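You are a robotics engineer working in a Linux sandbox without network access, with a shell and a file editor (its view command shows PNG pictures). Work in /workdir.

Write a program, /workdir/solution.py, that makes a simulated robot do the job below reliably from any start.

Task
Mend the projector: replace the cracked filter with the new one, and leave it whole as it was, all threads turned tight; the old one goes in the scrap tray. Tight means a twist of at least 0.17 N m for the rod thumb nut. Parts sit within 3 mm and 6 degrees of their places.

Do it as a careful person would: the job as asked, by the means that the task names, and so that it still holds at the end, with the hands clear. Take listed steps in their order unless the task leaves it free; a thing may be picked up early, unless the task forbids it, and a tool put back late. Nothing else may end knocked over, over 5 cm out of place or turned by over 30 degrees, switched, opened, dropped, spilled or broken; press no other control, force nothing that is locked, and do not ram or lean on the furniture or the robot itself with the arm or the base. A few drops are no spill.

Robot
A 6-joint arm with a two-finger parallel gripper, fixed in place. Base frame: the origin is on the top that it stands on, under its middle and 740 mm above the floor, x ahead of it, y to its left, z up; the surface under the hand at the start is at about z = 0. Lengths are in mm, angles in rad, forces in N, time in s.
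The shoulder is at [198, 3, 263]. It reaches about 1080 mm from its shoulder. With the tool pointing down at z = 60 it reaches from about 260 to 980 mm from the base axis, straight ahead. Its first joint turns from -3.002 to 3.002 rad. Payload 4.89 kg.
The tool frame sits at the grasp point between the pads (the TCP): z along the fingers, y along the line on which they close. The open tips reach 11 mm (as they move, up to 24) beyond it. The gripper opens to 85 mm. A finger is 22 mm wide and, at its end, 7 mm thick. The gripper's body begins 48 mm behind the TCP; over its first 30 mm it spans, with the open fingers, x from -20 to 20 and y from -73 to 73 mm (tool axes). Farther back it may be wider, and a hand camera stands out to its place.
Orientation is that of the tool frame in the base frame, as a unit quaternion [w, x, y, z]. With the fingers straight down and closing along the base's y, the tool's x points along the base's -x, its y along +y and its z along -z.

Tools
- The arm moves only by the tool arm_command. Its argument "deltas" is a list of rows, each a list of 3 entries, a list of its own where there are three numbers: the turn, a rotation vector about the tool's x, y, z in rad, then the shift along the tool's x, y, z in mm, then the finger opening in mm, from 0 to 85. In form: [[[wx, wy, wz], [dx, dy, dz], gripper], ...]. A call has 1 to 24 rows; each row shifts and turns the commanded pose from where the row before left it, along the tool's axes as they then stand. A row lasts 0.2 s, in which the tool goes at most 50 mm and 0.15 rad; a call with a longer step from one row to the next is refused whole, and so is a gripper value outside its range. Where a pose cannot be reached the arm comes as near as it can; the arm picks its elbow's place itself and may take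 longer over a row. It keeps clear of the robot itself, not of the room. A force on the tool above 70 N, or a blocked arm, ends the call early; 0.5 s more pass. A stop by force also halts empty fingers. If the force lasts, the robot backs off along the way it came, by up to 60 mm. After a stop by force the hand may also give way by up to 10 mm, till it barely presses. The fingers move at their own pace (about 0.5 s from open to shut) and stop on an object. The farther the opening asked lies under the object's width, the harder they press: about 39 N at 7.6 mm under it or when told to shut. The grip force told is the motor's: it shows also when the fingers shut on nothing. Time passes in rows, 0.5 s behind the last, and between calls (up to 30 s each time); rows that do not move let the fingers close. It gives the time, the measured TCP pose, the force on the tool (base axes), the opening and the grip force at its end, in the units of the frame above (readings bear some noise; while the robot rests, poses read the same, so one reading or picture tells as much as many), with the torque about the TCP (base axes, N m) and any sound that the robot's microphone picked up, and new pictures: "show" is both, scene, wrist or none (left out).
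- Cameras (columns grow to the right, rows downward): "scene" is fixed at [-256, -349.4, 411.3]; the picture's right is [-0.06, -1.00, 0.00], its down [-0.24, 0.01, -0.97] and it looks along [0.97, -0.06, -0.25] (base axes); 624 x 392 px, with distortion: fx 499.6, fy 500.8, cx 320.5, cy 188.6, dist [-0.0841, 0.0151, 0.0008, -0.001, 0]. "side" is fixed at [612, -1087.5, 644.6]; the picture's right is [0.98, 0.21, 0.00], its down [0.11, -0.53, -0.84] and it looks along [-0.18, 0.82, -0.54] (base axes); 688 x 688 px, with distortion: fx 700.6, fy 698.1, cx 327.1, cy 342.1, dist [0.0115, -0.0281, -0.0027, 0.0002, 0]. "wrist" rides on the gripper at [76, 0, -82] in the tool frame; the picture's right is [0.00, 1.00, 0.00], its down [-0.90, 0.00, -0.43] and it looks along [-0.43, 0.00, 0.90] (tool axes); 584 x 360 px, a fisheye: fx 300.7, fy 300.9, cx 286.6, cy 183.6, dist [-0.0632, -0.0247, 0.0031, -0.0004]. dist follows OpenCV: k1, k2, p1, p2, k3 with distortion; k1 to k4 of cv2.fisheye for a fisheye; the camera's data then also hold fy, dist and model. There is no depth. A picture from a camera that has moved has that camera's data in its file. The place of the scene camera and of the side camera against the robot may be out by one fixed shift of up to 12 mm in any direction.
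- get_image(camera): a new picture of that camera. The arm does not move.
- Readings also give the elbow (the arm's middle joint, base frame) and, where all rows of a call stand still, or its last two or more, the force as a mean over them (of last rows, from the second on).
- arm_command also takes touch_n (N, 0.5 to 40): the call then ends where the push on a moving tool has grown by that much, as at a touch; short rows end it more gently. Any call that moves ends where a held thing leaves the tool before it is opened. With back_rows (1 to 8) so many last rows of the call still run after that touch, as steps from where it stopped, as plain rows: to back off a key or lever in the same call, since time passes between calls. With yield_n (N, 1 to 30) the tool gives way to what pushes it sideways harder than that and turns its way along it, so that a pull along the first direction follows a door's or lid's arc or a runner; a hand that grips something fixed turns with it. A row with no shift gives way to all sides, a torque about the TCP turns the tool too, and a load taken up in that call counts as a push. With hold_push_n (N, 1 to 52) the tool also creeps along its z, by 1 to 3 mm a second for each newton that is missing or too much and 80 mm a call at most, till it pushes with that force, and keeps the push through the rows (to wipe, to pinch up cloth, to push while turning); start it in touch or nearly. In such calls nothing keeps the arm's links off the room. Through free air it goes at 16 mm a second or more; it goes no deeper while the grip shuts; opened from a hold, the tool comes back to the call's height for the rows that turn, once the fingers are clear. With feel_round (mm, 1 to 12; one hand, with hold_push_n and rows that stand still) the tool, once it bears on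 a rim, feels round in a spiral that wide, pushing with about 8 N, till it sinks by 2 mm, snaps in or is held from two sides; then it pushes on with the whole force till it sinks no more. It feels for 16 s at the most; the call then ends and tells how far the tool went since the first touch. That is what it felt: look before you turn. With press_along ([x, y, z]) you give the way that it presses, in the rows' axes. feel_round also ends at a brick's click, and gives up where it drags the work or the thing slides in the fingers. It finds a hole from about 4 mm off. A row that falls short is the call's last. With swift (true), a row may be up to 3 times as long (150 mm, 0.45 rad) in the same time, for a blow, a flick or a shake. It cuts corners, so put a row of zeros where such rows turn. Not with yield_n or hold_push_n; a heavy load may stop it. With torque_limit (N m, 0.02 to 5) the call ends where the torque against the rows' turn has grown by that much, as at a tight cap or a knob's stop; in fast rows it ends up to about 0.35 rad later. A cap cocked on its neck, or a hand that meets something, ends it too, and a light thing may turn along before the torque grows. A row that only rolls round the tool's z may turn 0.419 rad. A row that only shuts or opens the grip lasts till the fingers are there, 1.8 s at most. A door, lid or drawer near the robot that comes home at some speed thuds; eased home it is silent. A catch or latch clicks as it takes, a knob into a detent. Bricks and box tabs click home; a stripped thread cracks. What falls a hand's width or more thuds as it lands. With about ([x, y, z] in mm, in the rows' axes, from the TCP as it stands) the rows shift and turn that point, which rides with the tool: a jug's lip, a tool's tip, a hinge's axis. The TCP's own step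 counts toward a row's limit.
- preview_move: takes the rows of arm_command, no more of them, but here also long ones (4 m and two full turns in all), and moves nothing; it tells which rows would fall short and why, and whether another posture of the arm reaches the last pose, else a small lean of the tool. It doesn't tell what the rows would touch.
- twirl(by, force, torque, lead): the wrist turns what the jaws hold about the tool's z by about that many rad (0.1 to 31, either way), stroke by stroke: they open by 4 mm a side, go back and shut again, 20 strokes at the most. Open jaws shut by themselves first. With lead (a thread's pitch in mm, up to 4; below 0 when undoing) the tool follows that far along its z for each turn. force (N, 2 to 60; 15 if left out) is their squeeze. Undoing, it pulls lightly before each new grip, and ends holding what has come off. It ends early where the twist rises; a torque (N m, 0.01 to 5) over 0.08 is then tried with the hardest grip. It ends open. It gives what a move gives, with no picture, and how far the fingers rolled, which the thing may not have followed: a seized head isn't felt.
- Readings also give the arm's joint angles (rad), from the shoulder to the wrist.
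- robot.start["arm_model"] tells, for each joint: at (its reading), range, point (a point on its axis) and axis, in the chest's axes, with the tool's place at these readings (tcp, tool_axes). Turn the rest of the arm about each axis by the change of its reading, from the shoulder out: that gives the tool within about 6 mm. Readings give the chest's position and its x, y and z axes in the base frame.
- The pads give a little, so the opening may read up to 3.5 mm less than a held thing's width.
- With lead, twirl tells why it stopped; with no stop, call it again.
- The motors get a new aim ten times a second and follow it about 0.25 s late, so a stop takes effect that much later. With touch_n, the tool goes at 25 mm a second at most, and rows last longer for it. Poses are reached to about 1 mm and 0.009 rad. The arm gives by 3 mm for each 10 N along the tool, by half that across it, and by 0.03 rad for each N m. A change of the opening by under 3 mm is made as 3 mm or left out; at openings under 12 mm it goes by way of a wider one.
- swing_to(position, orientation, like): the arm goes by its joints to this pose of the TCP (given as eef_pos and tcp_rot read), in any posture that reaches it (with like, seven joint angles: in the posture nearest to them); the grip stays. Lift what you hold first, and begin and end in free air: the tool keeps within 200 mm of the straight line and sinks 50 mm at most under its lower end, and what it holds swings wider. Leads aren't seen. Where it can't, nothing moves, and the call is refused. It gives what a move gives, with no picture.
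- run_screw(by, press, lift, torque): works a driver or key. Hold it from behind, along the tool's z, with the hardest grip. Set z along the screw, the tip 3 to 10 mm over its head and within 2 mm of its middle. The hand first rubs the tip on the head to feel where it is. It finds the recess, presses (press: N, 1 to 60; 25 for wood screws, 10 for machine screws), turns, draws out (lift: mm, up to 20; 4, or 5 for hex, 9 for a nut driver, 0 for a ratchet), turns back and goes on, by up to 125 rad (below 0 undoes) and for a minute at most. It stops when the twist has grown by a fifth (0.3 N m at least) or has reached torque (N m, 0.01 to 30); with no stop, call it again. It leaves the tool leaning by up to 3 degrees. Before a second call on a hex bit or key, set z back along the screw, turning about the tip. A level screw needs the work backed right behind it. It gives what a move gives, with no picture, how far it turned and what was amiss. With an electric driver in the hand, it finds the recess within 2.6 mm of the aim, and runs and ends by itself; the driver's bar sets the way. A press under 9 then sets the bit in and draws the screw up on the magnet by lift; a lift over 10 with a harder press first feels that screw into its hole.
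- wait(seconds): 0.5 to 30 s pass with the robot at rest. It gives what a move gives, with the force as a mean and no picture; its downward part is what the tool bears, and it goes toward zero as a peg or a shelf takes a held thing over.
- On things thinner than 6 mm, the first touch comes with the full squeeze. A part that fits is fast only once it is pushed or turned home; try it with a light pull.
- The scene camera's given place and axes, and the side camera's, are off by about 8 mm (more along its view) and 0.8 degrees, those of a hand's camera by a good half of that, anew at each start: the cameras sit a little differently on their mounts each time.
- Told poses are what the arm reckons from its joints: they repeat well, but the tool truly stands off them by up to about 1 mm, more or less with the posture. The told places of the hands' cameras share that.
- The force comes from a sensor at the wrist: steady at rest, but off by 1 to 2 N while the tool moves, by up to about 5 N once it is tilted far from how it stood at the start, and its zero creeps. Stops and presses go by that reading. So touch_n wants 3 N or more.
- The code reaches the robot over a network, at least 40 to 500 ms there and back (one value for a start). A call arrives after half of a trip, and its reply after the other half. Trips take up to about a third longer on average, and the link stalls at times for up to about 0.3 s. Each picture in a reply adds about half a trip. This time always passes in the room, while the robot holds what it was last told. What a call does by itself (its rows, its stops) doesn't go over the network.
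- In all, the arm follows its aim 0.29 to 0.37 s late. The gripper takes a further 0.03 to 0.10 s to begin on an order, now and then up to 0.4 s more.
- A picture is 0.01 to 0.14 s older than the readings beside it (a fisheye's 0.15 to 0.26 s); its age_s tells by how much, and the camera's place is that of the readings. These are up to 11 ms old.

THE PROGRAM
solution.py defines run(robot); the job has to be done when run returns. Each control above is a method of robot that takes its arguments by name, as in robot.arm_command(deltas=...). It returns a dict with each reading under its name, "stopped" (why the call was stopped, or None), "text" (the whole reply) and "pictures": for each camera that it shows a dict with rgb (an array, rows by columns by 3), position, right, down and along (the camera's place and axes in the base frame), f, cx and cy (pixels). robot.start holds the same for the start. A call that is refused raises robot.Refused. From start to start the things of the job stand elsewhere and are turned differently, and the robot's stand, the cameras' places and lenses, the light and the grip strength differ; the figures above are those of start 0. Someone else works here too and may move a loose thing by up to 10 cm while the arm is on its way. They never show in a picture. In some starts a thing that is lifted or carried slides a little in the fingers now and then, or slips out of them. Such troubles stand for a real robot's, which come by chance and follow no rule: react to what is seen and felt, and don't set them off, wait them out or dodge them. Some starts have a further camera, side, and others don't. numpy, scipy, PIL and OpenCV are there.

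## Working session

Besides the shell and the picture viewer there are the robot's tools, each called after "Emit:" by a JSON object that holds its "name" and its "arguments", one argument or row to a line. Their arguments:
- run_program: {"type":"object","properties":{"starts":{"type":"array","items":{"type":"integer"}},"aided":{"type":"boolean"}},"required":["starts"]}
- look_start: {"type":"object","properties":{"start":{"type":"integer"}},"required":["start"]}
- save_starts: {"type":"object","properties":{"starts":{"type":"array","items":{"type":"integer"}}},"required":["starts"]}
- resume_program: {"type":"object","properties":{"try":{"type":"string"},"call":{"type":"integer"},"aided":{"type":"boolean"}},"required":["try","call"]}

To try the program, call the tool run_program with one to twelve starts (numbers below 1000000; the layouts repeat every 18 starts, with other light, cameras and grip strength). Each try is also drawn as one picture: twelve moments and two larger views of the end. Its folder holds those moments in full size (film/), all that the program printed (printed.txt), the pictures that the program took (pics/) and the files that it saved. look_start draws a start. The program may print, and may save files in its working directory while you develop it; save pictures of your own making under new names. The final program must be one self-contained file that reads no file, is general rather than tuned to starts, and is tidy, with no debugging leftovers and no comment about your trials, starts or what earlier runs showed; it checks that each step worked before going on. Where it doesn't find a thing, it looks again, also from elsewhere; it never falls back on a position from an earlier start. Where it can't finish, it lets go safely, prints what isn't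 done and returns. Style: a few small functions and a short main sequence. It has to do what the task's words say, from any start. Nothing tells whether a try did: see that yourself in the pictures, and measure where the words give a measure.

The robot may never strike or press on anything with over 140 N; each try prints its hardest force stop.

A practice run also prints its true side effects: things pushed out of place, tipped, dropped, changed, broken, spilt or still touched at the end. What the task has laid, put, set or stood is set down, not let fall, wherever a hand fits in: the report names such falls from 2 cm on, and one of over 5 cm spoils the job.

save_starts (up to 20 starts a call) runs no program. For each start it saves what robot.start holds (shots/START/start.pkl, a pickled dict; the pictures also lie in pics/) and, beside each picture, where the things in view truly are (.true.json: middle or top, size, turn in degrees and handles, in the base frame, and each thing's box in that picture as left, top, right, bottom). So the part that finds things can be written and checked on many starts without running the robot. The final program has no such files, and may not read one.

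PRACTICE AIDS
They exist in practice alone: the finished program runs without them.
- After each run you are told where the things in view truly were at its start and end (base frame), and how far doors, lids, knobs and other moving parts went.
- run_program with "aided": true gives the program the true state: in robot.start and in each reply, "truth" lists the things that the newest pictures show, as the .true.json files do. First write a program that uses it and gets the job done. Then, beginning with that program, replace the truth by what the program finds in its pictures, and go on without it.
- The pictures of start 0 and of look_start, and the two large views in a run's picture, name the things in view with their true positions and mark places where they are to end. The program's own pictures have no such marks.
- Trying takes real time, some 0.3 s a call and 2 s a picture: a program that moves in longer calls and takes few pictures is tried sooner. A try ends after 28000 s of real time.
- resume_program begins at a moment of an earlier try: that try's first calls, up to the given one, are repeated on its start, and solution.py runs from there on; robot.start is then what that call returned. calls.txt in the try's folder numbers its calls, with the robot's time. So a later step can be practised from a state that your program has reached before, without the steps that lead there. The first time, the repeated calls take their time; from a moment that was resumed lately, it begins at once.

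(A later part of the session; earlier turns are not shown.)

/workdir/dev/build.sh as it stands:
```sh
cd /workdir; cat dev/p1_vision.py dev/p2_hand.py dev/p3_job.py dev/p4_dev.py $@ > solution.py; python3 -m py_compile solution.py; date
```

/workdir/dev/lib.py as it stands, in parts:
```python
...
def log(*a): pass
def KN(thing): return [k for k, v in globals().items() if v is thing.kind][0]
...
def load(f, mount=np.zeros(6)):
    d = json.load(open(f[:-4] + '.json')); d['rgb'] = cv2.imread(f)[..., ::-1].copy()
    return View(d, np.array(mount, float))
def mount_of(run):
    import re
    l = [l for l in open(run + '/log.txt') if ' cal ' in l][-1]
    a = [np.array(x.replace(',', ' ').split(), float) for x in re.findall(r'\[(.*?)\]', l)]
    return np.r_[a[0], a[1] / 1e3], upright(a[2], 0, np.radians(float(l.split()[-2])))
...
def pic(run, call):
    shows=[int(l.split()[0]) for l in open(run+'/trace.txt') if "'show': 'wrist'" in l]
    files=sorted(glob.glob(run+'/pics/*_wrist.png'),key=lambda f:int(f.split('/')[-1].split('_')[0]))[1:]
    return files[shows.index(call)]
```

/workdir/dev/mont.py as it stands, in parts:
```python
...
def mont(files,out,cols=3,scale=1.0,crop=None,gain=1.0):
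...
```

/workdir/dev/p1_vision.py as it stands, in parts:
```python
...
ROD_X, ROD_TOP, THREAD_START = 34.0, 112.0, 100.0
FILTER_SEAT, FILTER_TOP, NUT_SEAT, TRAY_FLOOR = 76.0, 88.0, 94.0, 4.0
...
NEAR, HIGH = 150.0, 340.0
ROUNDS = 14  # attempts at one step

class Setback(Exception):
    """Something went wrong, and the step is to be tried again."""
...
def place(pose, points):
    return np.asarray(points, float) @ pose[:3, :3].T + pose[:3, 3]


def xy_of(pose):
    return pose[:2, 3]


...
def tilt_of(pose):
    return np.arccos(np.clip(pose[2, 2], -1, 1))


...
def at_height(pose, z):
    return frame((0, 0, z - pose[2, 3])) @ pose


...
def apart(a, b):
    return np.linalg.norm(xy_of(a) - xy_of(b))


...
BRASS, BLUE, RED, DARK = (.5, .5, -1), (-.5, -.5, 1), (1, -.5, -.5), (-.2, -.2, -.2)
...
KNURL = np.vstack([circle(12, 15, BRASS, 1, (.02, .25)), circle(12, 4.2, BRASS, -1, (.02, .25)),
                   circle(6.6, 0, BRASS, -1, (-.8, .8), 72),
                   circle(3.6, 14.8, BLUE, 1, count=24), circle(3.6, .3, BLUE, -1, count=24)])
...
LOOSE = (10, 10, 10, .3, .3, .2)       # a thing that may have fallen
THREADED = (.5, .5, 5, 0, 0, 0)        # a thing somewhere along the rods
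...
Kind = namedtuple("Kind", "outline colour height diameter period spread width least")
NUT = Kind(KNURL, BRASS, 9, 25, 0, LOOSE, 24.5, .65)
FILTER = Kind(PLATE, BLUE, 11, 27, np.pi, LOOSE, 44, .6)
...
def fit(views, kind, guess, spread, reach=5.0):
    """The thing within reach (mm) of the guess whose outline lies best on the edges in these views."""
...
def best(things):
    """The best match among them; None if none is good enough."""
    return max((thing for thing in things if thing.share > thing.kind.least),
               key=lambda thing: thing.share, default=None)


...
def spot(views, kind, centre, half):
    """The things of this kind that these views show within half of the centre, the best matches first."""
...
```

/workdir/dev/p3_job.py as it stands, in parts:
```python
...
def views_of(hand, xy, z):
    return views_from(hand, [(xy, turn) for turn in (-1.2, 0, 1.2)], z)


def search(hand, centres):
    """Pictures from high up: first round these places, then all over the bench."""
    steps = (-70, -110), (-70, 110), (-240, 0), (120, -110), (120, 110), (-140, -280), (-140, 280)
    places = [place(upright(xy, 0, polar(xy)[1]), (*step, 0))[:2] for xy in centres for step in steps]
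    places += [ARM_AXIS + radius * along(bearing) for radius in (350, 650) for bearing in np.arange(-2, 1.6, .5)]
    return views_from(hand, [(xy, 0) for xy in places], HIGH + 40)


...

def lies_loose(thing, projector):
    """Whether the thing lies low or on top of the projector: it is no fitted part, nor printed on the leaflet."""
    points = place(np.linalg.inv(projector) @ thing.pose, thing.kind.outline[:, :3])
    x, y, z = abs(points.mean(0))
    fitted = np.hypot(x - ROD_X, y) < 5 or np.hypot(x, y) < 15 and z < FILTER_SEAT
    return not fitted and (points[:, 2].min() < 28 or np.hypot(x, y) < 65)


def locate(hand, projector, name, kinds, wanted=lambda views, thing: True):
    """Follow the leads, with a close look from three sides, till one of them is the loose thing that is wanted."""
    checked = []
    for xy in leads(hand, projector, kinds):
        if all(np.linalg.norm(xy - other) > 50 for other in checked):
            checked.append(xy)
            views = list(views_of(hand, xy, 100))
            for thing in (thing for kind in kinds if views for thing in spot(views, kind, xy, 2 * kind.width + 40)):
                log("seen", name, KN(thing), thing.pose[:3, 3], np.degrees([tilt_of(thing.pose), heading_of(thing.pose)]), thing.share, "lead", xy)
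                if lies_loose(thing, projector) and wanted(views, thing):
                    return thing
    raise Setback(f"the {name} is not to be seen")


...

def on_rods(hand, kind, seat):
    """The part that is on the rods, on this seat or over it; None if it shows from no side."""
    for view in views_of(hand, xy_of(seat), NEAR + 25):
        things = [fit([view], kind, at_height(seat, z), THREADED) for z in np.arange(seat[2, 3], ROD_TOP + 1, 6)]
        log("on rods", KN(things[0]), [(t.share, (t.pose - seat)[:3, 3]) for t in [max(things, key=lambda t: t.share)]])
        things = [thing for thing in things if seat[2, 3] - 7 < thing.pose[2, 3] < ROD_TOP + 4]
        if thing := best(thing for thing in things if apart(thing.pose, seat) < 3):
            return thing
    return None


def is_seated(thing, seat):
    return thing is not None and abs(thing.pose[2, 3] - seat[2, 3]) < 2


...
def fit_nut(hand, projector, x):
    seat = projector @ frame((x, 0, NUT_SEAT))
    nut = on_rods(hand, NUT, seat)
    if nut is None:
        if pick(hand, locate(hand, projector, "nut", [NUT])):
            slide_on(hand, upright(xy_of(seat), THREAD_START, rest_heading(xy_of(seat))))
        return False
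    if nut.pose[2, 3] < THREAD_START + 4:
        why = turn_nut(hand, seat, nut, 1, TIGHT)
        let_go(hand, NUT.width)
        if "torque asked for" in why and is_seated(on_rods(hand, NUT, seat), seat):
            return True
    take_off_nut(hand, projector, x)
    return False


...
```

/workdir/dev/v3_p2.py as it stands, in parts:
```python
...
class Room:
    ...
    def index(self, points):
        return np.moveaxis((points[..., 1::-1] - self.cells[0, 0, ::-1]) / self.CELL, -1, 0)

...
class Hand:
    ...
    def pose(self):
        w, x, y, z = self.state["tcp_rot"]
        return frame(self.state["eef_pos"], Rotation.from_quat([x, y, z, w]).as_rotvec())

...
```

View /tmp/m.png

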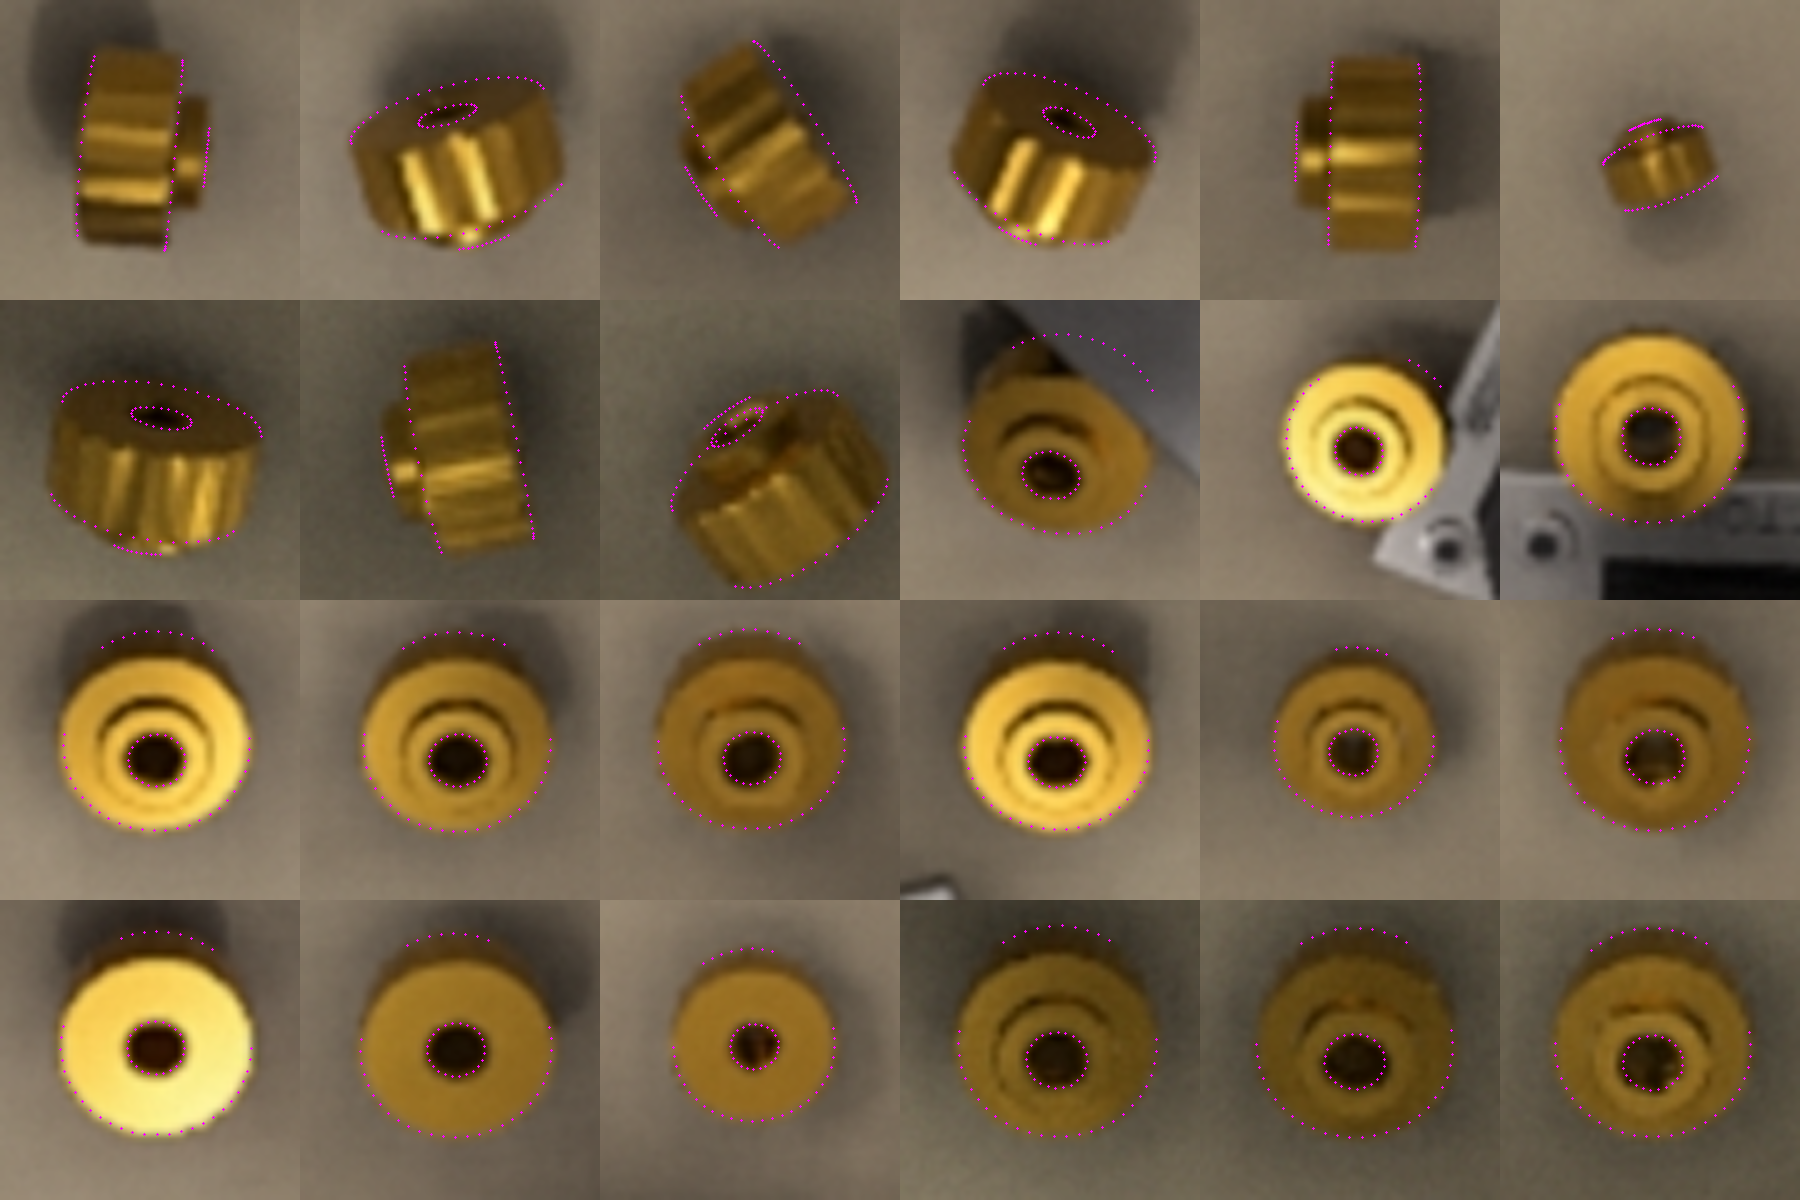

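```bash
cd /workdir && export OMP_NUM_THREADS=1 && python3 - <<'E'
s=open('dev/p3_job.py').read()
a=s.index('def on_rods'); b=s.index('def is_seated')
s=s[:a]+'''def on_rods(hand, kind, seat):
    """The part that is on the rods, on this seat or over it; None if there is none."""
    views = list(views_of(hand, xy_of(seat), NEAR + 25))
    if len(views) < 2:
        raise Setback("the projector is out of reach")
    things = [fit(views, kind, at_height(seat, z), THREADED) for z in np.arange(seat[2, 3], ROD_TOP + 1, 6)]
    log("on rods", KN(things[0]), len(views), [(t.share, (t.pose - seat)[:3, 3]) for t in [max(things, key=lambda t: t.share)]])
    return best(thing for thing in things
                if apart(thing.pose, seat) < 3 and seat[2, 3] - 7 < thing.pose[2, 3] < ROD_TOP + 4)


'''+s[b:]
s=s.replace("abs(thing.pose[2, 3] - seat[2, 3]) < 2\n","abs(thing.pose[2, 3] - seat[2, 3]) < 2.5\n")
s=s.replace("if nut.pose[2, 3] < THREAD_START + 4:","if nut.pose[2, 3] < THREAD_START + 5:")
open('dev/p3_job.py','w').write(s)
s=open('dev/p1_vision.py').read()
s=s.replace("ROUNDS = 14","ROUNDS = 24")
open('dev/p1_vision.py','w').write(s)
E
nproc; cat > dev/t14.py <<'E'
exec(open('/workdir/dev/lib.py').read())
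import re,sys
from multiprocessing import Pool
def job(a):
    run,calls,xy,truth=a
    m,p=mount_of(run); views=[load(pic(run,c),m) for c in calls]
    out=[]
    for t in spot(views,NUT._replace(least=.4),xy,89):
        c=place(t.pose,(0,0,7.5)); d=min([np.linalg.norm(c-np.array(x)) for x in truth]+[999])
        out.append((run,calls[-1],c.round(0).tolist(),round(float(t.share),2),round(float(d),1),bool(lies_loose(t,p)),round(np.degrees(tilt_of(t.pose)))))
    return out
jobs=[]
for run in ('runs/013_start9','runs/013_start17'):
    L=open(run+'/trace.txt').read().split('\n'); S=[]
    for i,l in enumerate(L):
        if "'show': 'wrist'" in l:
            pos=eval(re.search(r"'eef_pos': (\[.*?\])",l).group(1)); tr=eval(L[i+1].strip()[6:]) if L[i+1].strip().startswith('truth') else []
            S.append((int(l.split()[0]),pos,[t[1] for t in tr if 'nut' in t[0]]))
    i=10
    while i<len(S)-2:
        if all(np.hypot(S[i][1][0]-S[i+k][1][0],S[i][1][1]-S[i+k][1][1])<5 for k in (1,2)):
            jobs.append((run,[S[i+k][0] for k in range(3)],np.array(S[i][1][:2]),sum((S[i+k][2] for k in range(3)),[]))); i+=3
        else: i+=1
print(len(jobs))
R=sum(Pool(4).map(job,jobs),[])
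print('true',sorted(r[3] for r in R if r[4]<4))
for r in R:
    if r[4]>=4: print(r)
E
time python3 dev/t14.py
```

```text
1
58
true [0.66, 0.7, 0.73, 0.74, 0.83, 0.86, 0.87, 0.88, 0.9, 0.9, 0.91, 0.93, 0.94, 0.94, 0.96, 0.96, 0.96, 0.97, 0.97, 0.97, 0.97, 0.98, 0.98, 0.98, 0.98, 0.99, 0.99, 0.99, 0.99, 1.0, 1.0, 1.0, 1.0, 1.0]
('runs/013_start9', 72, [268.0, -253.0, 36.0], 0.8, 66.3, True, 112)
('runs/013_start9', 72, [273.0, -254.0, 35.0], 0.63, 67.7, True, 113)
('runs/013_start9', 72, [270.0, -220.0, 129.0], 0.62, 44.0, False, 99)
('runs/013_start9', 72, [272.0, -254.0, 33.0], 0.62, 69.5, True, 113)
('runs/013_start9', 72, [266.0, -258.0, 20.0], 0.59, 81.3, True, 114)
('runs/013_start9', 234, [263.0, -310.0, 131.0], 0.48, 9.0, True, 137)
('runs/013_start9', 378, [263.0, -310.0, 135.0], 0.41, 10.5, True, 69)
('runs/013_start9', 408, [259.0, -318.0, 112.0], 0.72, 5.6, False, 4)
('runs/013_start9', 472, [262.0, -311.0, 129.0], 0.57, 8.8, True, 138)
('runs/013_start9', 472, [277.0, -290.0, 130.0], 0.41, 34.0, True, 84)
('runs/013_start17', 63, [621.0, 120.0, 32.0], 0.76, 73.9, True, 105)
('runs/013_start17', 63, [594.0, 94.0, 75.0], 0.45, 31.4, True, 18)
('runs/013_start17', 95, [608.0, 148.0, 141.0], 0.68, 56.2, True, 96)
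('runs/013_start17', 460, [616.0, 145.0, 119.0], 0.46, 41.4, True, 99)
real	0m21.034s
user	0m39.633s
sys	0m0.643s
```

```bash
cd /workdir && export OMP_NUM_THREADS=1 && python3 - <<'E'
s=open('dev/p3_job.py').read()
a=s.index('def lies_loose'); b=s.index('def locate(')
s=s[:a]+'''def lies_loose(thing, projector):
    """Whether the thing lies beside the projector or on top of it: it is no part of it, nor printed on the leaflet."""
    points = place(np.linalg.inv(projector) @ thing.pose, thing.kind.outline[:, :3])
    (x, y, z), bottom = abs(points.mean(0)), points[:, 2].min()
    beside = (x > 45 or y > 25) and -6 < bottom < 28
    on_top = x < 50 and y < 30 and z > FILTER_SEAT and bottom < ROD_TOP + 3
    return beside or on_top and np.hypot(x - ROD_X, y) > 5


'''+s[b:]
open('dev/p3_job.py','w').write(s)
s=open('dev/p1_vision.py').read()
s=s.replace("NUT = Kind(KNURL, BRASS, 9, 25, 0, LOOSE, 24.5, .65)","NUT = Kind(KNURL, BRASS, 9, 25, 0, LOOSE, 24.5, .6)")
open('dev/p1_vision.py','w').write(s)
E
python3 dev/t14.py; python3 - <<'E'
exec(open('/workdir/dev/lib.py').read())
r='runs/013_start9'
import subprocess
subprocess.run(['python3','dev/mont.py','3','1',pic(r,69),pic(r,72),pic(r,75)])
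E
cat dev/mont.py
```

```text
58
true [0.66, 0.7, 0.73, 0.74, 0.83, 0.86, 0.87, 0.88, 0.9, 0.9, 0.91, 0.93, 0.94, 0.94, 0.96, 0.96, 0.96, 0.97, 0.97, 0.97, 0.97, 0.98, 0.98, 0.98, 0.98, 0.99, 0.99, 0.99, 0.99, 1.0, 1.0, 1.0, 1.0, 1.0]
('runs/013_start9', 72, [268.0, -253.0, 36.0], 0.8, 66.3, False, 112)
('runs/013_start9', 72, [273.0, -254.0, 35.0], 0.63, 67.7, False, 113)
('runs/013_start9', 72, [270.0, -220.0, 129.0], 0.62, 44.0, False, 99)
('runs/013_start9', 72, [272.0, -254.0, 33.0], 0.62, 69.5, False, 113)
('runs/013_start9', 72, [266.0, -258.0, 20.0], 0.59, 81.3, False, 114)
('runs/013_start9', 234, [263.0, -310.0, 131.0], 0.48, 9.0, False, 137)
('runs/013_start9', 378, [263.0, -310.0, 135.0], 0.41, 10.5, False, 69)
('runs/013_start9', 408, [259.0, -318.0, 112.0], 0.72, 5.6, False, 4)
('runs/013_start9', 472, [262.0, -311.0, 129.0], 0.57, 8.8, False, 138)
('runs/013_start9', 472, [277.0, -290.0, 130.0], 0.41, 34.0, False, 84)
('runs/013_start17', 63, [621.0, 120.0, 32.0], 0.76, 73.9, False, 105)
('runs/013_start17', 63, [594.0, 94.0, 75.0], 0.45, 31.4, False, 18)
('runs/013_start17', 95, [608.0, 148.0, 141.0], 0.68, 56.2, False, 96)
('runs/013_start17', 460, [616.0, 145.0, 119.0], 0.46, 41.4, False, 99)
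import sys,cv2,numpy as np,glob
def mont(files,out,cols=3,scale=1.0,crop=None,gain=1.0):
    ims=[]
    for f in files:
        im=cv2.imread(f) if isinstance(f,str) else f
        if crop: im=im[crop[1]:crop[3],crop[0]:crop[2]]
        im=cv2.resize(im,None,fx=scale,fy=scale,interpolation=cv2.INTER_CUBIC)
        im=np.clip(im*gain,0,255).astype(np.uint8)
        if isinstance(f,str): cv2.putText(im,f.split('/')[-1][:-4],(3,14),0,0.5,(0,255,255),1)
        ims.append(im)
    h=max(i.shape[0] for i in ims); w=max(i.shape[1] for i in ims)
    ims=[cv2.copyMakeBorder(i,0,h-i.shape[0],0,w-i.shape[1],0) for i in ims]
    while len(ims)%cols: ims.append(np.zeros_like(ims[0]))
    cv2.imwrite(out,np.vstack([np.hstack(ims[r:r+cols]) for r in range(0,len(ims),cols)]))
if __name__=='__main__':
    cols=int(sys.argv[1]); scale=float(sys.argv[2])
    mont(sys.argv[3:],'/tmp/m.png',cols,scale)
```

View /tmp/m.png

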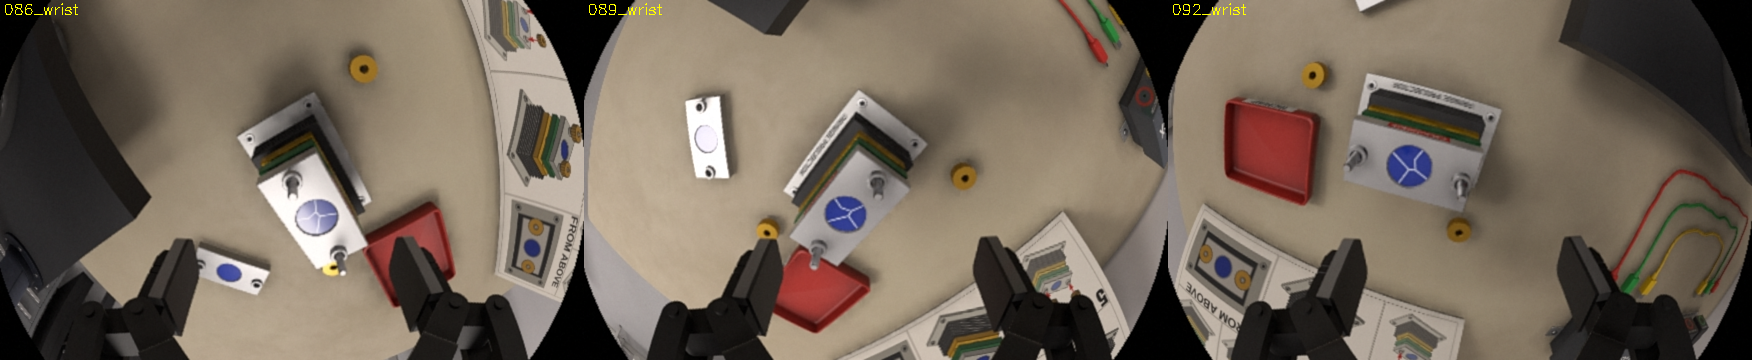

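```bash
cd /workdir && sh dev/build.sh
```

```text
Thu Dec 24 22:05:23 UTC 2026
```

Emit:
{"name": "run_program", "arguments": {
  "starts": [23,24,28,30,22,26,31,32]
}}

```text
start 23: the program ran to its end; ended at 1407 s after 377 calls; force stops 0; side effects: none; picture: runs/014_start23/film.png
truly, at the start (base frame, mm): grating plate middle [258.0, -285.0, 49.0], turned -90.0 degrees; lens plate middle [258.0, -285.0, 67.0], turned -90.0 degrees; new filter middle [80.0, -404.0, 9.0], turned -179.0 degrees; rod thumb nut middle [258.0, -251.0, 101.0], turned -90.0 degrees; rod thumb nut middle [258.0, -319.0, 101.0], turned -90.0 degrees; cracked filter middle [258.0, -285.0, 85.0], turned -90.0 degrees; scrap tray top [209.0, -445.0, 4.0], turned -8.0 degrees; projector leaflet middle [467.0, -266.0, 133.0], turned -81.0 degrees
truly, at the end (base frame, mm): grating plate middle [258.0, -285.0, 49.0], turned -90.0 degrees; lens plate middle [258.0, -285.0, 67.0], turned -90.0 degrees; new filter middle [258.0, -285.0, 85.0], turned -90.0 degrees; rod thumb nut middle [258.0, -251.0, 101.0], turned -129.0 degrees; rod thumb nut middle [258.0, -319.0, 101.0], turned 49.0 degrees; cracked filter middle [209.0, -445.0, 13.0], turned -8.0 degrees; scrap tray top [209.0, -445.0, 4.0], turned -8.0 degrees; projector leaflet middle [467.0, -266.0, 133.0], turned -81.0 degrees; scrap tray middle [209.0, -445.0, 11.0], turned -8.0 degrees; red plug middle [378.0, 0.0, 8.0], turned -90.0 degrees; green plug middle [379.0, 47.0, 8.0], turned -90.0 degrees; yellow plug middle [379.0, 94.0, 8.0], turned -90.0 degrees
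The projector is mended.

start 24: the program ran to its end; ended at 1247 s after 355 calls; force stops 0; side effects: none; picture: runs/014_start24/film.png
truly, at the start (base frame, mm): grating plate middle [525.0, -302.0, 49.0], turned -45.0 degrees; lens plate middle [525.0, -302.0, 67.0], turned -45.0 degrees; new filter middle [594.0, -249.0, 9.0], turned 146.0 degrees; rod thumb nut middle [501.0, -278.0, 102.0], turned -45.0 degrees; rod thumb nut middle [549.0, -326.0, 102.0], turned -45.0 degrees; cracked filter middle [525.0, -302.0, 85.0], turned -45.0 degrees; scrap tray top [677.0, -376.0, 4.0], turned -45.0 degrees
truly, at the end (base frame, mm): grating plate middle [525.0, -302.0, 49.0], turned -45.0 degrees; lens plate middle [525.0, -302.0, 67.0], turned -45.0 degrees; new filter middle [526.0, -302.0, 85.0], turned 135.0 degrees; rod thumb nut middle [549.0, -326.0, 101.0], turned 126.0 degrees; rod thumb nut middle [501.0, -278.0, 101.0], turned -84.0 degrees; cracked filter middle [678.0, -377.0, 13.0], turned -45.0 degrees; scrap tray top [678.0, -376.0, 4.0], turned -45.0 degrees; projector leaflet middle [729.0, -151.0, 133.0], turned -43.0 degrees; scrap tray middle [678.0, -376.0, 11.0], turned -45.0 degrees; red plug middle [409.0, -16.0, 8.0], turned -45.0 degrees; green plug middle [377.0, 19.0, 8.0], turned -45.0 degrees; yellow plug middle [343.0, 52.0, 8.0], turned -45.0 degrees
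The projector is mended.

start 28: the program ran to its end; ended at 1338 s after 532 calls; force stops 0; side effects: none; picture: runs/014_start28/film.png
truly, at the start (base frame, mm): grating plate middle [158.0, -385.0, 49.0], turned -90.0 degrees; lens plate middle [158.0, -385.0, 67.0], turned -90.0 degrees; new filter middle [189.0, -658.0, 9.0], turned 12.0 degrees; rod thumb nut middle [158.0, -351.0, 101.0], turned -90.0 degrees; rod thumb nut middle [158.0, -419.0, 101.0], turned -90.0 degrees; cracked filter middle [158.0, -385.0, 85.0], turned -90.0 degrees; scrap tray top [57.0, -490.0, 4.0], turned 42.0 degrees; projector leaflet middle [339.0, -382.0, 133.0], turned -95.0 degrees; scrap tray middle [57.0, -490.0, 11.0], turned 42.0 degrees
truly, at the end (base frame, mm): grating plate middle [158.0, -385.0, 49.0], turned -90.0 degrees; lens plate middle [158.0, -385.0, 67.0], turned -90.0 degrees; new filter middle [158.0, -385.0, 85.0], turned 90.0 degrees; rod thumb nut middle [158.0, -419.0, 101.0], turned 64.0 degrees; rod thumb nut middle [158.0, -351.0, 101.0], turned -84.0 degrees; cracked filter middle [57.0, -492.0, 13.0], turned 43.0 degrees; scrap tray top [57.0, -490.0, 4.0], turned 42.0 degrees; projector leaflet middle [339.0, -382.0, 133.0], turned -95.0 degrees; scrap tray middle [57.0, -490.0, 11.0], turned 42.0 degrees; red plug middle [278.0, -100.0, 8.0], turned -90.0 degrees; green plug middle [280.0, -53.0, 8.0], turned -90.0 degrees; yellow plug middle [280.0, -6.0, 8.0], turned -90.0 degrees
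The projector is mended.

start 30: the program ran to its end; ended at 1325 s after 358 calls; force stops 0; side effects: none; picture: runs/014_start30/film.png
truly, at the start (base frame, mm): grating plate middle [258.0, -585.0, 49.0], turned -90.0 degrees; lens plate middle [258.0, -585.0, 67.0], turned -90.0 degrees; new filter middle [335.0, -517.0, 9.0], turned 146.0 degrees; rod thumb nut middle [258.0, -551.0, 101.0], turned -90.0 degrees; rod thumb nut middle [258.0, -619.0, 101.0], turned -90.0 degrees; cracked filter middle [258.0, -585.0, 85.0], turned -90.0 degrees; scrap tray top [228.0, -802.0, 4.0], turned -105.0 degrees; projector leaflet middle [544.0, -616.0, 133.0], turned -101.0 degrees; red plug middle [378.0, -300.0, 8.0], turned -90.0 degrees; scrap tray middle [228.0, -802.0, 11.0], turned -105.0 degrees; green plug middle [380.0, -253.0, 8.0], turned -90.0 degrees
truly, at the end (base frame, mm): grating plate middle [258.0, -585.0, 49.0], turned -90.0 degrees; lens plate middle [258.0, -585.0, 67.0], turned -90.0 degrees; new filter middle [258.0, -585.0, 85.0], turned 90.0 degrees; rod thumb nut middle [258.0, -619.0, 101.0], turned -101.0 degrees; rod thumb nut middle [258.0, -551.0, 101.0], turned 43.0 degrees; cracked filter middle [229.0, -802.0, 13.0], turned -105.0 degrees; scrap tray top [228.0, -802.0, 4.0], turned -105.0 degrees; projector leaflet middle [544.0, -616.0, 133.0], turned -101.0 degrees; scrap tray middle [228.0, -802.0, 11.0], turned -105.0 degrees; red plug middle [378.0, -300.0, 8.0], turned -90.0 degrees; green plug middle [380.0, -253.0, 8.0], turned -90.0 degrees; yellow plug middle [380.0, -206.0, 8.0], turned -90.0 degrees
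The projector is mended.

start 22: the program ran to its end; ended at 1398 s after 349 calls; force stops 0; side effects: none; picture: runs/014_start22/film.png
truly, at the start (base frame, mm): grating plate middle [455.0, -161.0, 49.0], turned -45.0 degrees; lens plate middle [455.0, -161.0, 67.0], turned -45.0 degrees; new filter middle [490.0, -319.0, 9.0], turned -81.0 degrees; rod thumb nut middle [431.0, -136.0, 101.0], turned -45.0 degrees; rod thumb nut middle [479.0, -185.0, 101.0], turned -45.0 degrees; cracked filter middle [455.0, -161.0, 85.0], turned -45.0 degrees; scrap tray top [607.0, -235.0, 4.0], turned -45.0 degrees; scrap tray middle [607.0, -235.0, 11.0], turned -45.0 degrees
truly, at the end (base frame, mm): grating plate middle [455.0, -161.0, 49.0], turned -45.0 degrees; lens plate middle [455.0, -161.0, 67.0], turned -45.0 degrees; new filter middle [455.0, -161.0, 85.0], turned -45.0 degrees; rod thumb nut middle [431.0, -136.0, 101.0], turned -93.0 degrees; rod thumb nut middle [479.0, -185.0, 101.0], turned 57.0 degrees; cracked filter middle [606.0, -235.0, 13.0], turned -45.0 degrees; scrap tray top [607.0, -235.0, 4.0], turned -45.0 degrees; scrap tray middle [607.0, -235.0, 11.0], turned -45.0 degrees; projector leaflet middle [701.0, -33.0, 133.0], turned -35.0 degrees; red plug middle [338.0, 126.0, 8.0], turned -45.0 degrees; green plug middle [306.0, 160.0, 8.0], turned -45.0 degrees; yellow plug middle [273.0, 193.0, 8.0], turned -45.0 degrees
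The projector is mended.

start 26: the program ran to its end; ended at 1491 s after 359 calls; force stops 0; side effects: none; picture: runs/014_start26/film.png
truly, at the start (base frame, mm): grating plate middle [490.0, -125.0, 49.0], turned -45.0 degrees; lens plate middle [490.0, -125.0, 67.0], turned -45.0 degrees; new filter middle [499.0, -253.0, 9.0], turned -83.0 degrees; rod thumb nut middle [466.0, -101.0, 101.0], turned -45.0 degrees; rod thumb nut middle [514.0, -149.0, 101.0], turned -45.0 degrees; cracked filter middle [490.0, -125.0, 85.0], turned -45.0 degrees; scrap tray top [642.0, -199.0, 4.0], turned -45.0 degrees; projector leaflet middle [770.0, -1.0, 133.0], turned -41.0 degrees; scrap tray middle [642.0, -199.0, 11.0], turned -45.0 degrees; red plug middle [373.0, 161.0, 8.0], turned -45.0 degrees; green plug middle [341.0, 196.0, 8.0], turned -45.0 degrees
truly, at the end (base frame, mm): grating plate middle [490.0, -125.0, 49.0], turned -45.0 degrees; lens plate middle [490.0, -125.0, 67.0], turned -45.0 degrees; new filter middle [490.0, -125.0, 85.0], turned 135.0 degrees; rod thumb nut middle [514.0, -149.0, 101.0], turned 49.0 degrees; rod thumb nut middle [466.0, -101.0, 101.0], turned 73.0 degrees; cracked filter middle [642.0, -199.0, 13.0], turned -45.0 degrees; scrap tray top [642.0, -199.0, 4.0], turned -45.0 degrees; scrap tray middle [642.0, -199.0, 11.0], turned -45.0 degrees; projector leaflet middle [770.0, -1.0, 133.0], turned -41.0 degrees; red plug middle [373.0, 161.0, 8.0], turned -45.0 degrees; green plug middle [341.0, 196.0, 8.0], turned -45.0 degrees; yellow plug middle [308.0, 229.0, 8.0], turned -45.0 degrees
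The projector is mended.

start 31: the program ran to its end; ended at 1362 s after 370 calls; force stops 0; side effects: none; picture: runs/014_start31/film.png
truly, at the start (base frame, mm): grating plate middle [634.0, 9.0, 49.0], turned 0.0 degrees; lens plate middle [634.0, 9.0, 67.0], turned 0.0 degrees; new filter middle [730.0, -104.0, 9.0], turned -37.0 degrees; rod thumb nut middle [600.0, 9.0, 102.0], turned 0.0 degrees; rod thumb nut middle [668.0, 9.0, 102.0], turned 0.0 degrees; cracked filter middle [634.0, 9.0, 85.0], turned 0.0 degrees; scrap tray top [793.0, 64.0, 4.0], turned 0.0 degrees; red plug middle [348.0, 128.0, 8.0], turned 0.0 degrees; green plug middle [301.0, 130.0, 8.0], turned 0.0 degrees; projector leaflet middle [764.0, 277.0, 133.0], turned 2.0 degrees; scrap tray middle [793.0, 64.0, 11.0], turned 0.0 degrees; yellow plug middle [254.0, 130.0, 8.0], turned 0.0 degrees
truly, at the end (base frame, mm): grating plate middle [634.0, 9.0, 49.0], turned 0.0 degrees; lens plate middle [634.0, 9.0, 67.0], turned 0.0 degrees; new filter middle [634.0, 9.0, 85.0], turned 0.0 degrees; rod thumb nut middle [668.0, 9.0, 101.0], turned -102.0 degrees; rod thumb nut middle [600.0, 9.0, 101.0], turned -39.0 degrees; cracked filter middle [794.0, 63.0, 13.0], turned 0.0 degrees; scrap tray top [794.0, 64.0, 4.0], turned 0.0 degrees; scrap tray middle [794.0, 64.0, 11.0], turned 0.0 degrees; projector leaflet middle [764.0, 277.0, 133.0], turned 2.0 degrees; red plug middle [348.0, 128.0, 8.0], turned 0.0 degrees; green plug middle [301.0, 130.0, 8.0], turned 0.0 degrees; yellow plug middle [254.0, 130.0, 8.0], turned 0.0 degrees
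The projector is mended.

start 32: the program ran to its end; ended at 1531 s after 1091 calls; force stops 0; side effects: none; picture: runs/014_start32/film.png
truly, at the start (base frame, mm): grating plate middle [384.0, -90.0, 49.0], turned -45.0 degrees; lens plate middle [384.0, -90.0, 67.0], turned -45.0 degrees; new filter middle [345.0, -270.0, 9.0], turned 7.0 degrees; rod thumb nut middle [360.0, -66.0, 101.0], turned -45.0 degrees; rod thumb nut middle [408.0, -114.0, 101.0], turned -45.0 degrees; cracked filter middle [384.0, -90.0, 85.0], turned -45.0 degrees; scrap tray top [536.0, -164.0, 4.0], turned -45.0 degrees; projector leaflet middle [601.0, 50.0, 133.0], turned -46.0 degrees; scrap tray middle [536.0, -164.0, 11.0], turned -45.0 degrees; red plug middle [267.0, 196.0, 8.0], turned -45.0 degrees
truly, at the end (base frame, mm): grating plate middle [384.0, -90.0, 49.0], turned -45.0 degrees; lens plate middle [384.0, -90.0, 67.0], turned -45.0 degrees; new filter middle [384.0, -90.0, 85.0], turned -45.0 degrees; rod thumb nut middle [360.0, -66.0, 101.0], turned -95.0 degrees; rod thumb nut middle [408.0, -114.0, 101.0], turned -92.0 degrees; cracked filter middle [536.0, -164.0, 13.0], turned -45.0 degrees; scrap tray top [536.0, -164.0, 4.0], turned -45.0 degrees; projector leaflet middle [601.0, 50.0, 133.0], turned -46.0 degrees; scrap tray middle [536.0, -164.0, 11.0], turned -45.0 degrees; red plug middle [267.0, 196.0, 8.0], turned -45.0 degrees; green plug middle [235.0, 231.0, 8.0], turned -45.0 degrees; yellow plug middle [202.0, 264.0, 8.0], turned -45.0 degrees
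fit nut: the place is out of reach
fit nut: the place is out of reach
fit nut: the place is out of reach
fit nut: the place is out of reach
fit nut: the place is out of reach
The projector is mended.
```

```bash
cd /workdir; for s in 23 24 28 30 22 26 31 32; do echo "--- $s"; grep "SETBACK\|STOP\|SOUND\|on rods.*\[\[0.[6-9]\|on rods.*\[\[1\|twirl it\|twirl the\| cal \|hover\|in hand" runs/014_start$s/log.txt | sed 's/array//g' | cut -c1-130 | awk '{printf "%s\n",$0}' | grep -v "hover\|in hand" ; done | head -170
```

```text
--- 23
#27 40s cal 6 [ 1.35 -1.69 -5.26] [ 0.03 -5.66 -2.2 ] [ 258.52 -284.74] 89.96 0.95
#36 56s on rods NUT 3 [[1.0, ([ 0.02, -0.11,  0.53])]]
#48 280s twirl it has come off its thread and is still held -3.14 [258.4, -318.7, 132.3]
#74 328s on rods NUT 3 [[0.98, ([-0.2 , -0.07,  0.  ])]]
#84 565s twirl it has come off its thread and is still held -3.14 [257.6, -252.1, 132.6]
#120 630s on rods FITTED_FILTER 3 [[1.0, ([-0.23,  0.08,  0.36])]]
#153 691s on rods FITTED_FILTER 3 [[1.0, ([ -0.17,  -0.06, -19.27])]]
#171 725s on rods FITTED_FILTER 3 [[0.99, ([ -0.2 ,  -0.01, -18.97])]]
#225 828s on rods FITTED_FILTER 3 [[1.0, ([-0.17, -0.25,  0.03])]]
#268 904s on rods NUT 3 [[0.86, ([-0.09,  0.02,  6.09])]]
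#277 1078s twirl the twist at the wrist rose to the torque asked for 3.98 [258.2, -318.7, 119.7]
#288 1095s on rods NUT 3 [[0.98, ([-0.06,  0.13,  0.33])]]
#353 1211s on rods NUT 3 [[0.89, ([-0.08, -0.14,  5.91])]]
#364 1387s twirl the twist at the wrist rose to the torque asked for 3.98 [258.1, -250.7, 119.6]
#375 1404s on rods NUT 3 [[0.98, ([0.11, 0.1 , 0.09])]]
--- 24
#27 33s cal 7 [-3.06  1.39 -4.22] [ 5.07  0.09 -3.46] [ 525.45 -302.54] 134.96 0.92
#36 47s on rods NUT 3 [[1.0, ([ 0.04, -0.06, -0.07])]]
#47 251s twirl it has come off its thread and is still held -12.57 [549.1, -325.7, 131.4]
#73 291s on rods NUT 3 [[1.0, ([-0.08,  0.01,  0.11])]]
#85 512s twirl it has come off its thread and is still held -3.14 [501.2, -278.0, 132.5]
#120 568s on rods FITTED_FILTER 3 [[1.0, ([-0.01, -0.12, -0.38])]]
#153 621s on rods FITTED_FILTER 3 [[1.0, ([  0.19,  -0.18, -19.76])]]
#171 651s on rods FITTED_FILTER 3 [[0.99, ([  0.02,  -0.13, -19.93])]]
#208 711s on rods FITTED_FILTER 3 [[1.0, ([ 0.17, -0.01,  0.02])]]
#254 779s on rods NUT 3 [[0.89, ([-0.05, -0.15,  5.99])]]
#265 955s twirl the twist at the wrist rose to the torque asked for 3.94 [549.1, -326.0, 118.1]
#276 969s on rods NUT 3 [[0.99, ([ 0.11,  0.06, -0.24])]]
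#334 1056s on rods NUT 3 [[0.89, ([ 0.02, -0.06,  5.92])]]
#342 1231s twirl the twist at the wrist rose to the torque asked for 4.03 [501.6, -278.3, 118.1]
#353 1245s on rods NUT 3 [[1.0, ([-0.03, -0.14, -0.12])]]
--- 28
#51 38s cal 6 [-1.28 -0.56 -6.17] [-0.85  1.2  -4.46] [ 158.25 -384.84] 89.94 0.94
#60 54s on rods NUT 3 [[0.99, ([-0.08,  0.09,  0.23])]]
#70 256s twirl it has come off its thread and is still held -12.57 [158.5, -418.8, 131.1]
#96 299s on rods NUT 3 [[1.0, ([-0.16, -0.07, -0.03])]]
#106 520s twirl it has come off its thread and is still held -3.14 [158.5, -349.9, 131.8]
#292 610s on rods FITTED_FILTER 3 [[1.0, ([-0.15,  0.08, -0.08])]]
#332 676s on rods FITTED_FILTER 3 [[1.0, ([ -0.18,  -0.04, -19.66])]]
#360 728s on rods FITTED_FILTER 3 [[1.0, ([ -0.15,   0.04, -19.49])]]
#397 794s on rods FITTED_FILTER 3 [[1.0, ([-0.17, -0.36, -0.02])]]
#446 872s on rods NUT 3 [[0.94, ([-0.15,  0.02,  6.08])]]
#454 1046s twirl the twist at the wrist rose to the torque asked for 4.38 [158.0, -418.8, 119.8]
#465 1062s on rods NUT 3 [[1.0, ([-0.19,  0.  ,  0.28])]]
#511 1136s on rods NUT 3 [[0.91, ([-0.33,  0.05,  6.26])]]
#519 1319s twirl the twist at the wrist rose to the torque asked for 4.38 [158.0, -350.7, 117.6]
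#530 1336s on rods NUT 3 [[0.98, ([-0.16, -0.01,  0.22])]]
--- 30
#27 38s cal 8 [0.58 0.11 6.42] [-2.23 -9.37 -5.56] [ 258.57 -585.05] 89.99 0.93
#36 55s on rods NUT 3 [[0.99, ([-0.04, -0.11, -0.07])]]
#44 267s twirl it has come off its thread and is still held -12.57 [258.6, -618.5, 132.7]
#70 313s on rods NUT 3 [[1.0, ([ 0.  , -0.04, -0.01])]]
#78 511s twirl it has come off its thread and is still held -12.57 [258.5, -551.1, 133.0]
#113 573s on rods FITTED_FILTER 3 [[1.0, ([-0.09, -0.12, -0.19])]]
#149 635s on rods FITTED_FILTER 3 [[0.99, ([  0.01,  -0.17, -20.17])]]
#167 669s on rods FITTED_FILTER 3 [[1.0, ([ -0.13,  -0.04, -19.94])]]
#216 754s on rods FITTED_FILTER 3 [[1.0, ([-0.25, -0.32, -0.12])]]
#262 833s on rods NUT 3 [[0.94, ([-0.04, -0.02,  5.89])]]
#273 1010s twirl the twist at the wrist rose to the torque asked for 4.35 [258.4, -618.8, 121.0]
#284 1027s on rods NUT 3 [[0.98, ([ 0.05, -0.16, -0.2 ])]]
#337 1122s on rods NUT 3 [[0.89, ([-0.13, -0.28,  5.61])]]
#345 1304s twirl the twist at the wrist rose to the torque asked for 4.19 [258.4, -550.8, 117.3]
#356 1322s on rods NUT 3 [[0.99, ([-0.11, -0.11, -0.12])]]
--- 22
#27 42s cal 8 [-5.08  1.83  3.79] [-1.58  6.31  5.26] [ 455.26 -161.08] 134.99 0.9
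#36 60s on rods NUT 3 [[0.98, ([ 0.1 , -0.11,  0.18])]]
#45 286s twirl it has come off its thread and is still held -3.14 [479.0, -185.1, 132.1]
#71 337s on rods NUT 3 [[0.96, ([ 0.14, -0.05, -0.1 ])]]
#82 544s twirl it has come off its thread and is still held -12.57 [430.9, -137.3, 131.3]
#118 617s on rods FITTED_FILTER 3 [[1.0, ([0.14, 0.03, 0.06])]]
#154 686s on rods FITTED_FILTER 3 [[1.0, ([  0.24,  -0.04, -19.8 ])]]
#172 724s on rods FITTED_FILTER 3 [[1.0, ([  0.15,  -0.14, -19.83])]]
#210 798s on rods FITTED_FILTER 3 [[1.0, ([ 0.21, -0.38, -0.03])]]
#254 882s on rods NUT 3 [[0.81, ([-0.06, -0.05,  6.32])]]
#262 1068s twirl the twist at the wrist rose to the torque asked for 3.93 [479.0, -184.9, 121.3]
#273 1089s on rods NUT 3 [[0.95, ([ 0.06, -0.03,  0.01])]]
#328 1198s on rods NUT 3 [[0.84, ([ 0.01, -0.1 ,  5.88])]]
#336 1376s twirl the twist at the wrist rose to the torque asked for 3.93 [431.4, -136.7, 119.9]
#347 1395s on rods NUT 3 [[0.96, ([ 0.06, -0.05,  0.14])]]
--- 26
#27 44s cal 6 [-2.97  5.03 -0.36] [ 8.31  1.11 -0.22] [ 490.01 -124.6 ] 134.97 0.92
#36 62s on rods NUT 3 [[0.97, ([-0.05, -0.18, -0.14])]]
#44 288s twirl it has come off its thread and is still held -13.63 [513.6, -148.9, 131.6]
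#70 338s on rods NUT 3 [[0.98, ([-0.14, -0.32, -0.44])]]
#80 623s twirl it has come off its thread and is still held -2.09 [466.8, -101.0, 135.4]
#115 693s on rods FITTED_FILTER 3 [[1.0, ([-0.14, -0.19, -0.3 ])]]
#151 763s on rods FITTED_FILTER 3 [[0.99, ([  0.23,  -0.4 , -20.74])]]
#178 820s on rods FITTED_FILTER 3 [[1.0, ([  0.06,  -0.33, -20.39])]]
#215 892s on rods FITTED_FILTER 3 [[1.0, ([ 0.18, -0.44, -0.16])]]
#264 984s on rods NUT 3 [[0.75, ([-0.2 , -0.34,  6.26])]]
#272 1163s twirl the twist at the wrist rose to the torque asked for 4.24 [513.9, -148.7, 120.0]
#283 1182s on rods NUT 3 [[0.98, ([ 0.03, -0.29,  0.42])]]
#338 1293s on rods NUT 3 [[0.76, ([-0.07, -0.35,  5.78])]]
#346 1469s twirl the twist at the wrist rose to the torque asked for 4.01 [466.2, -101.0, 118.8]
#357 1488s on rods NUT 3 [[1.0, ([-0.12, -0.36, -0.31])]]
--- 31
#27 33s cal 7 [-0.13  0.72 -0.52] [ -2.8   -0.47 -14.62] [633.42   8.75] -179.92 0.91
#36 48s on rods NUT 3 [[1.0, ([0.01, 0.01, 0.07])]]
#44 248s twirl it has come off its thread and is still held -12.57 [667.3, 9.6, 130.4]
#70 290s on rods NUT 3 [[0.98, ([ 0.19,  0.03, -0.03])]]
#80 573s twirl it has come off its thread and is still held -2.09 [599.6, 9.4, 133.5]
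#115 629s on rods FITTED_FILTER 3 [[1.0, ([ 0.01, -0.  ,  0.21])]]
#151 683s on rods FITTED_FILTER 3 [[1.0, ([  0.17,  -0.02, -19.42])]]
#178 728s on rods FITTED_FILTER 3 [[1.0, ([  0.17,  -0.15, -19.1 ])]]
#233 817s on rods FITTED_FILTER 3 [[1.0, ([ 0.08, -0.14,  0.25])]]
#282 889s on rods NUT 3 [[0.96, ([ 0.07, -0.03,  6.07])]]
#290 1073s twirl the twist at the wrist rose to the torque asked for 4.01 [667.5, 9.0, 118.9]
#301 1089s on rods NUT 3 [[1.0, ([0.05, 0.07, 0.36])]]
#346 1159s on rods NUT 3 [[0.94, ([-0.01,  0.15,  6.07])]]
#357 1344s twirl the twist at the wrist rose to the torque asked for 3.93 [599.2, 8.3, 121.0]
#368 1360s on rods NUT 3 [[0.99, ([ 0.09,  0.14, -0.14])]]
--- 32
#27 33s cal 6 [ -1.46  -0.67 -10.19] [-9.89 -3.34  2.48] [384.68 -90.01] 135.06 0.92
#36 48s on rods NUT 3 [[0.98, ([ 0.13, -0.06,  0.05])]]
#47 249s twirl it has come off its thread and is still held -12.57 [408.4, -114.3, 130.5]
#73 291s on rods NUT 3 [[0.99, ([ 0.33,  0.1 , -0.58])]]
#84 493s twirl it has come off its thread and is still held -12.57 [360.3, -65.2, 132.4]
#120 551s on rods FITTED_FILTER 3 [[1.0, ([ 0.08, -0.06, -0.08])]]
#156 608s on rods FITTED_FILTER 3 [[0.98, ([  0.19,  -0.2 , -18.77])]]
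#174 640s on rods FITTED_FILTER 3 [[1.0, ([  0.22,  -0.22, -19.93])]]
#229 732s on rods FITTED_FILTER 3 [[1.0, ([-0.2 ,  0.02, -0.08])]]
#275 805s on rods NUT 3 [[0.75, ([ 0.  , -0.15,  6.35])]]
#286 981s twirl the twist at the wrist rose to the torque asked for 3.94 [408.3, -113.6, 120.4]
#297 996s on rods NUT 3 [[0.94, ([ 0.01, -0.15,  0.42])]]
#442 1029s SETBACK the place is out of reach
#587 1076s SETBACK the place is out of reach
#732 1121s SETBACK the place is out of reach
#877 1168s SETBACK the place is out of reach
#1022 1214s SETBACK the place is out of reach
#1067 1296s on rods NUT 3 [[0.76, ([ 0.03, -0.09,  5.83])]]
#1078 1512s twirl the twist at the wrist rose to the torque asked for 8.24 [360.2, -66.1, 117.3]
#1089 1529s on rods NUT 3 [[0.97, ([ 0.21,  0.11, -0.19])]]
```

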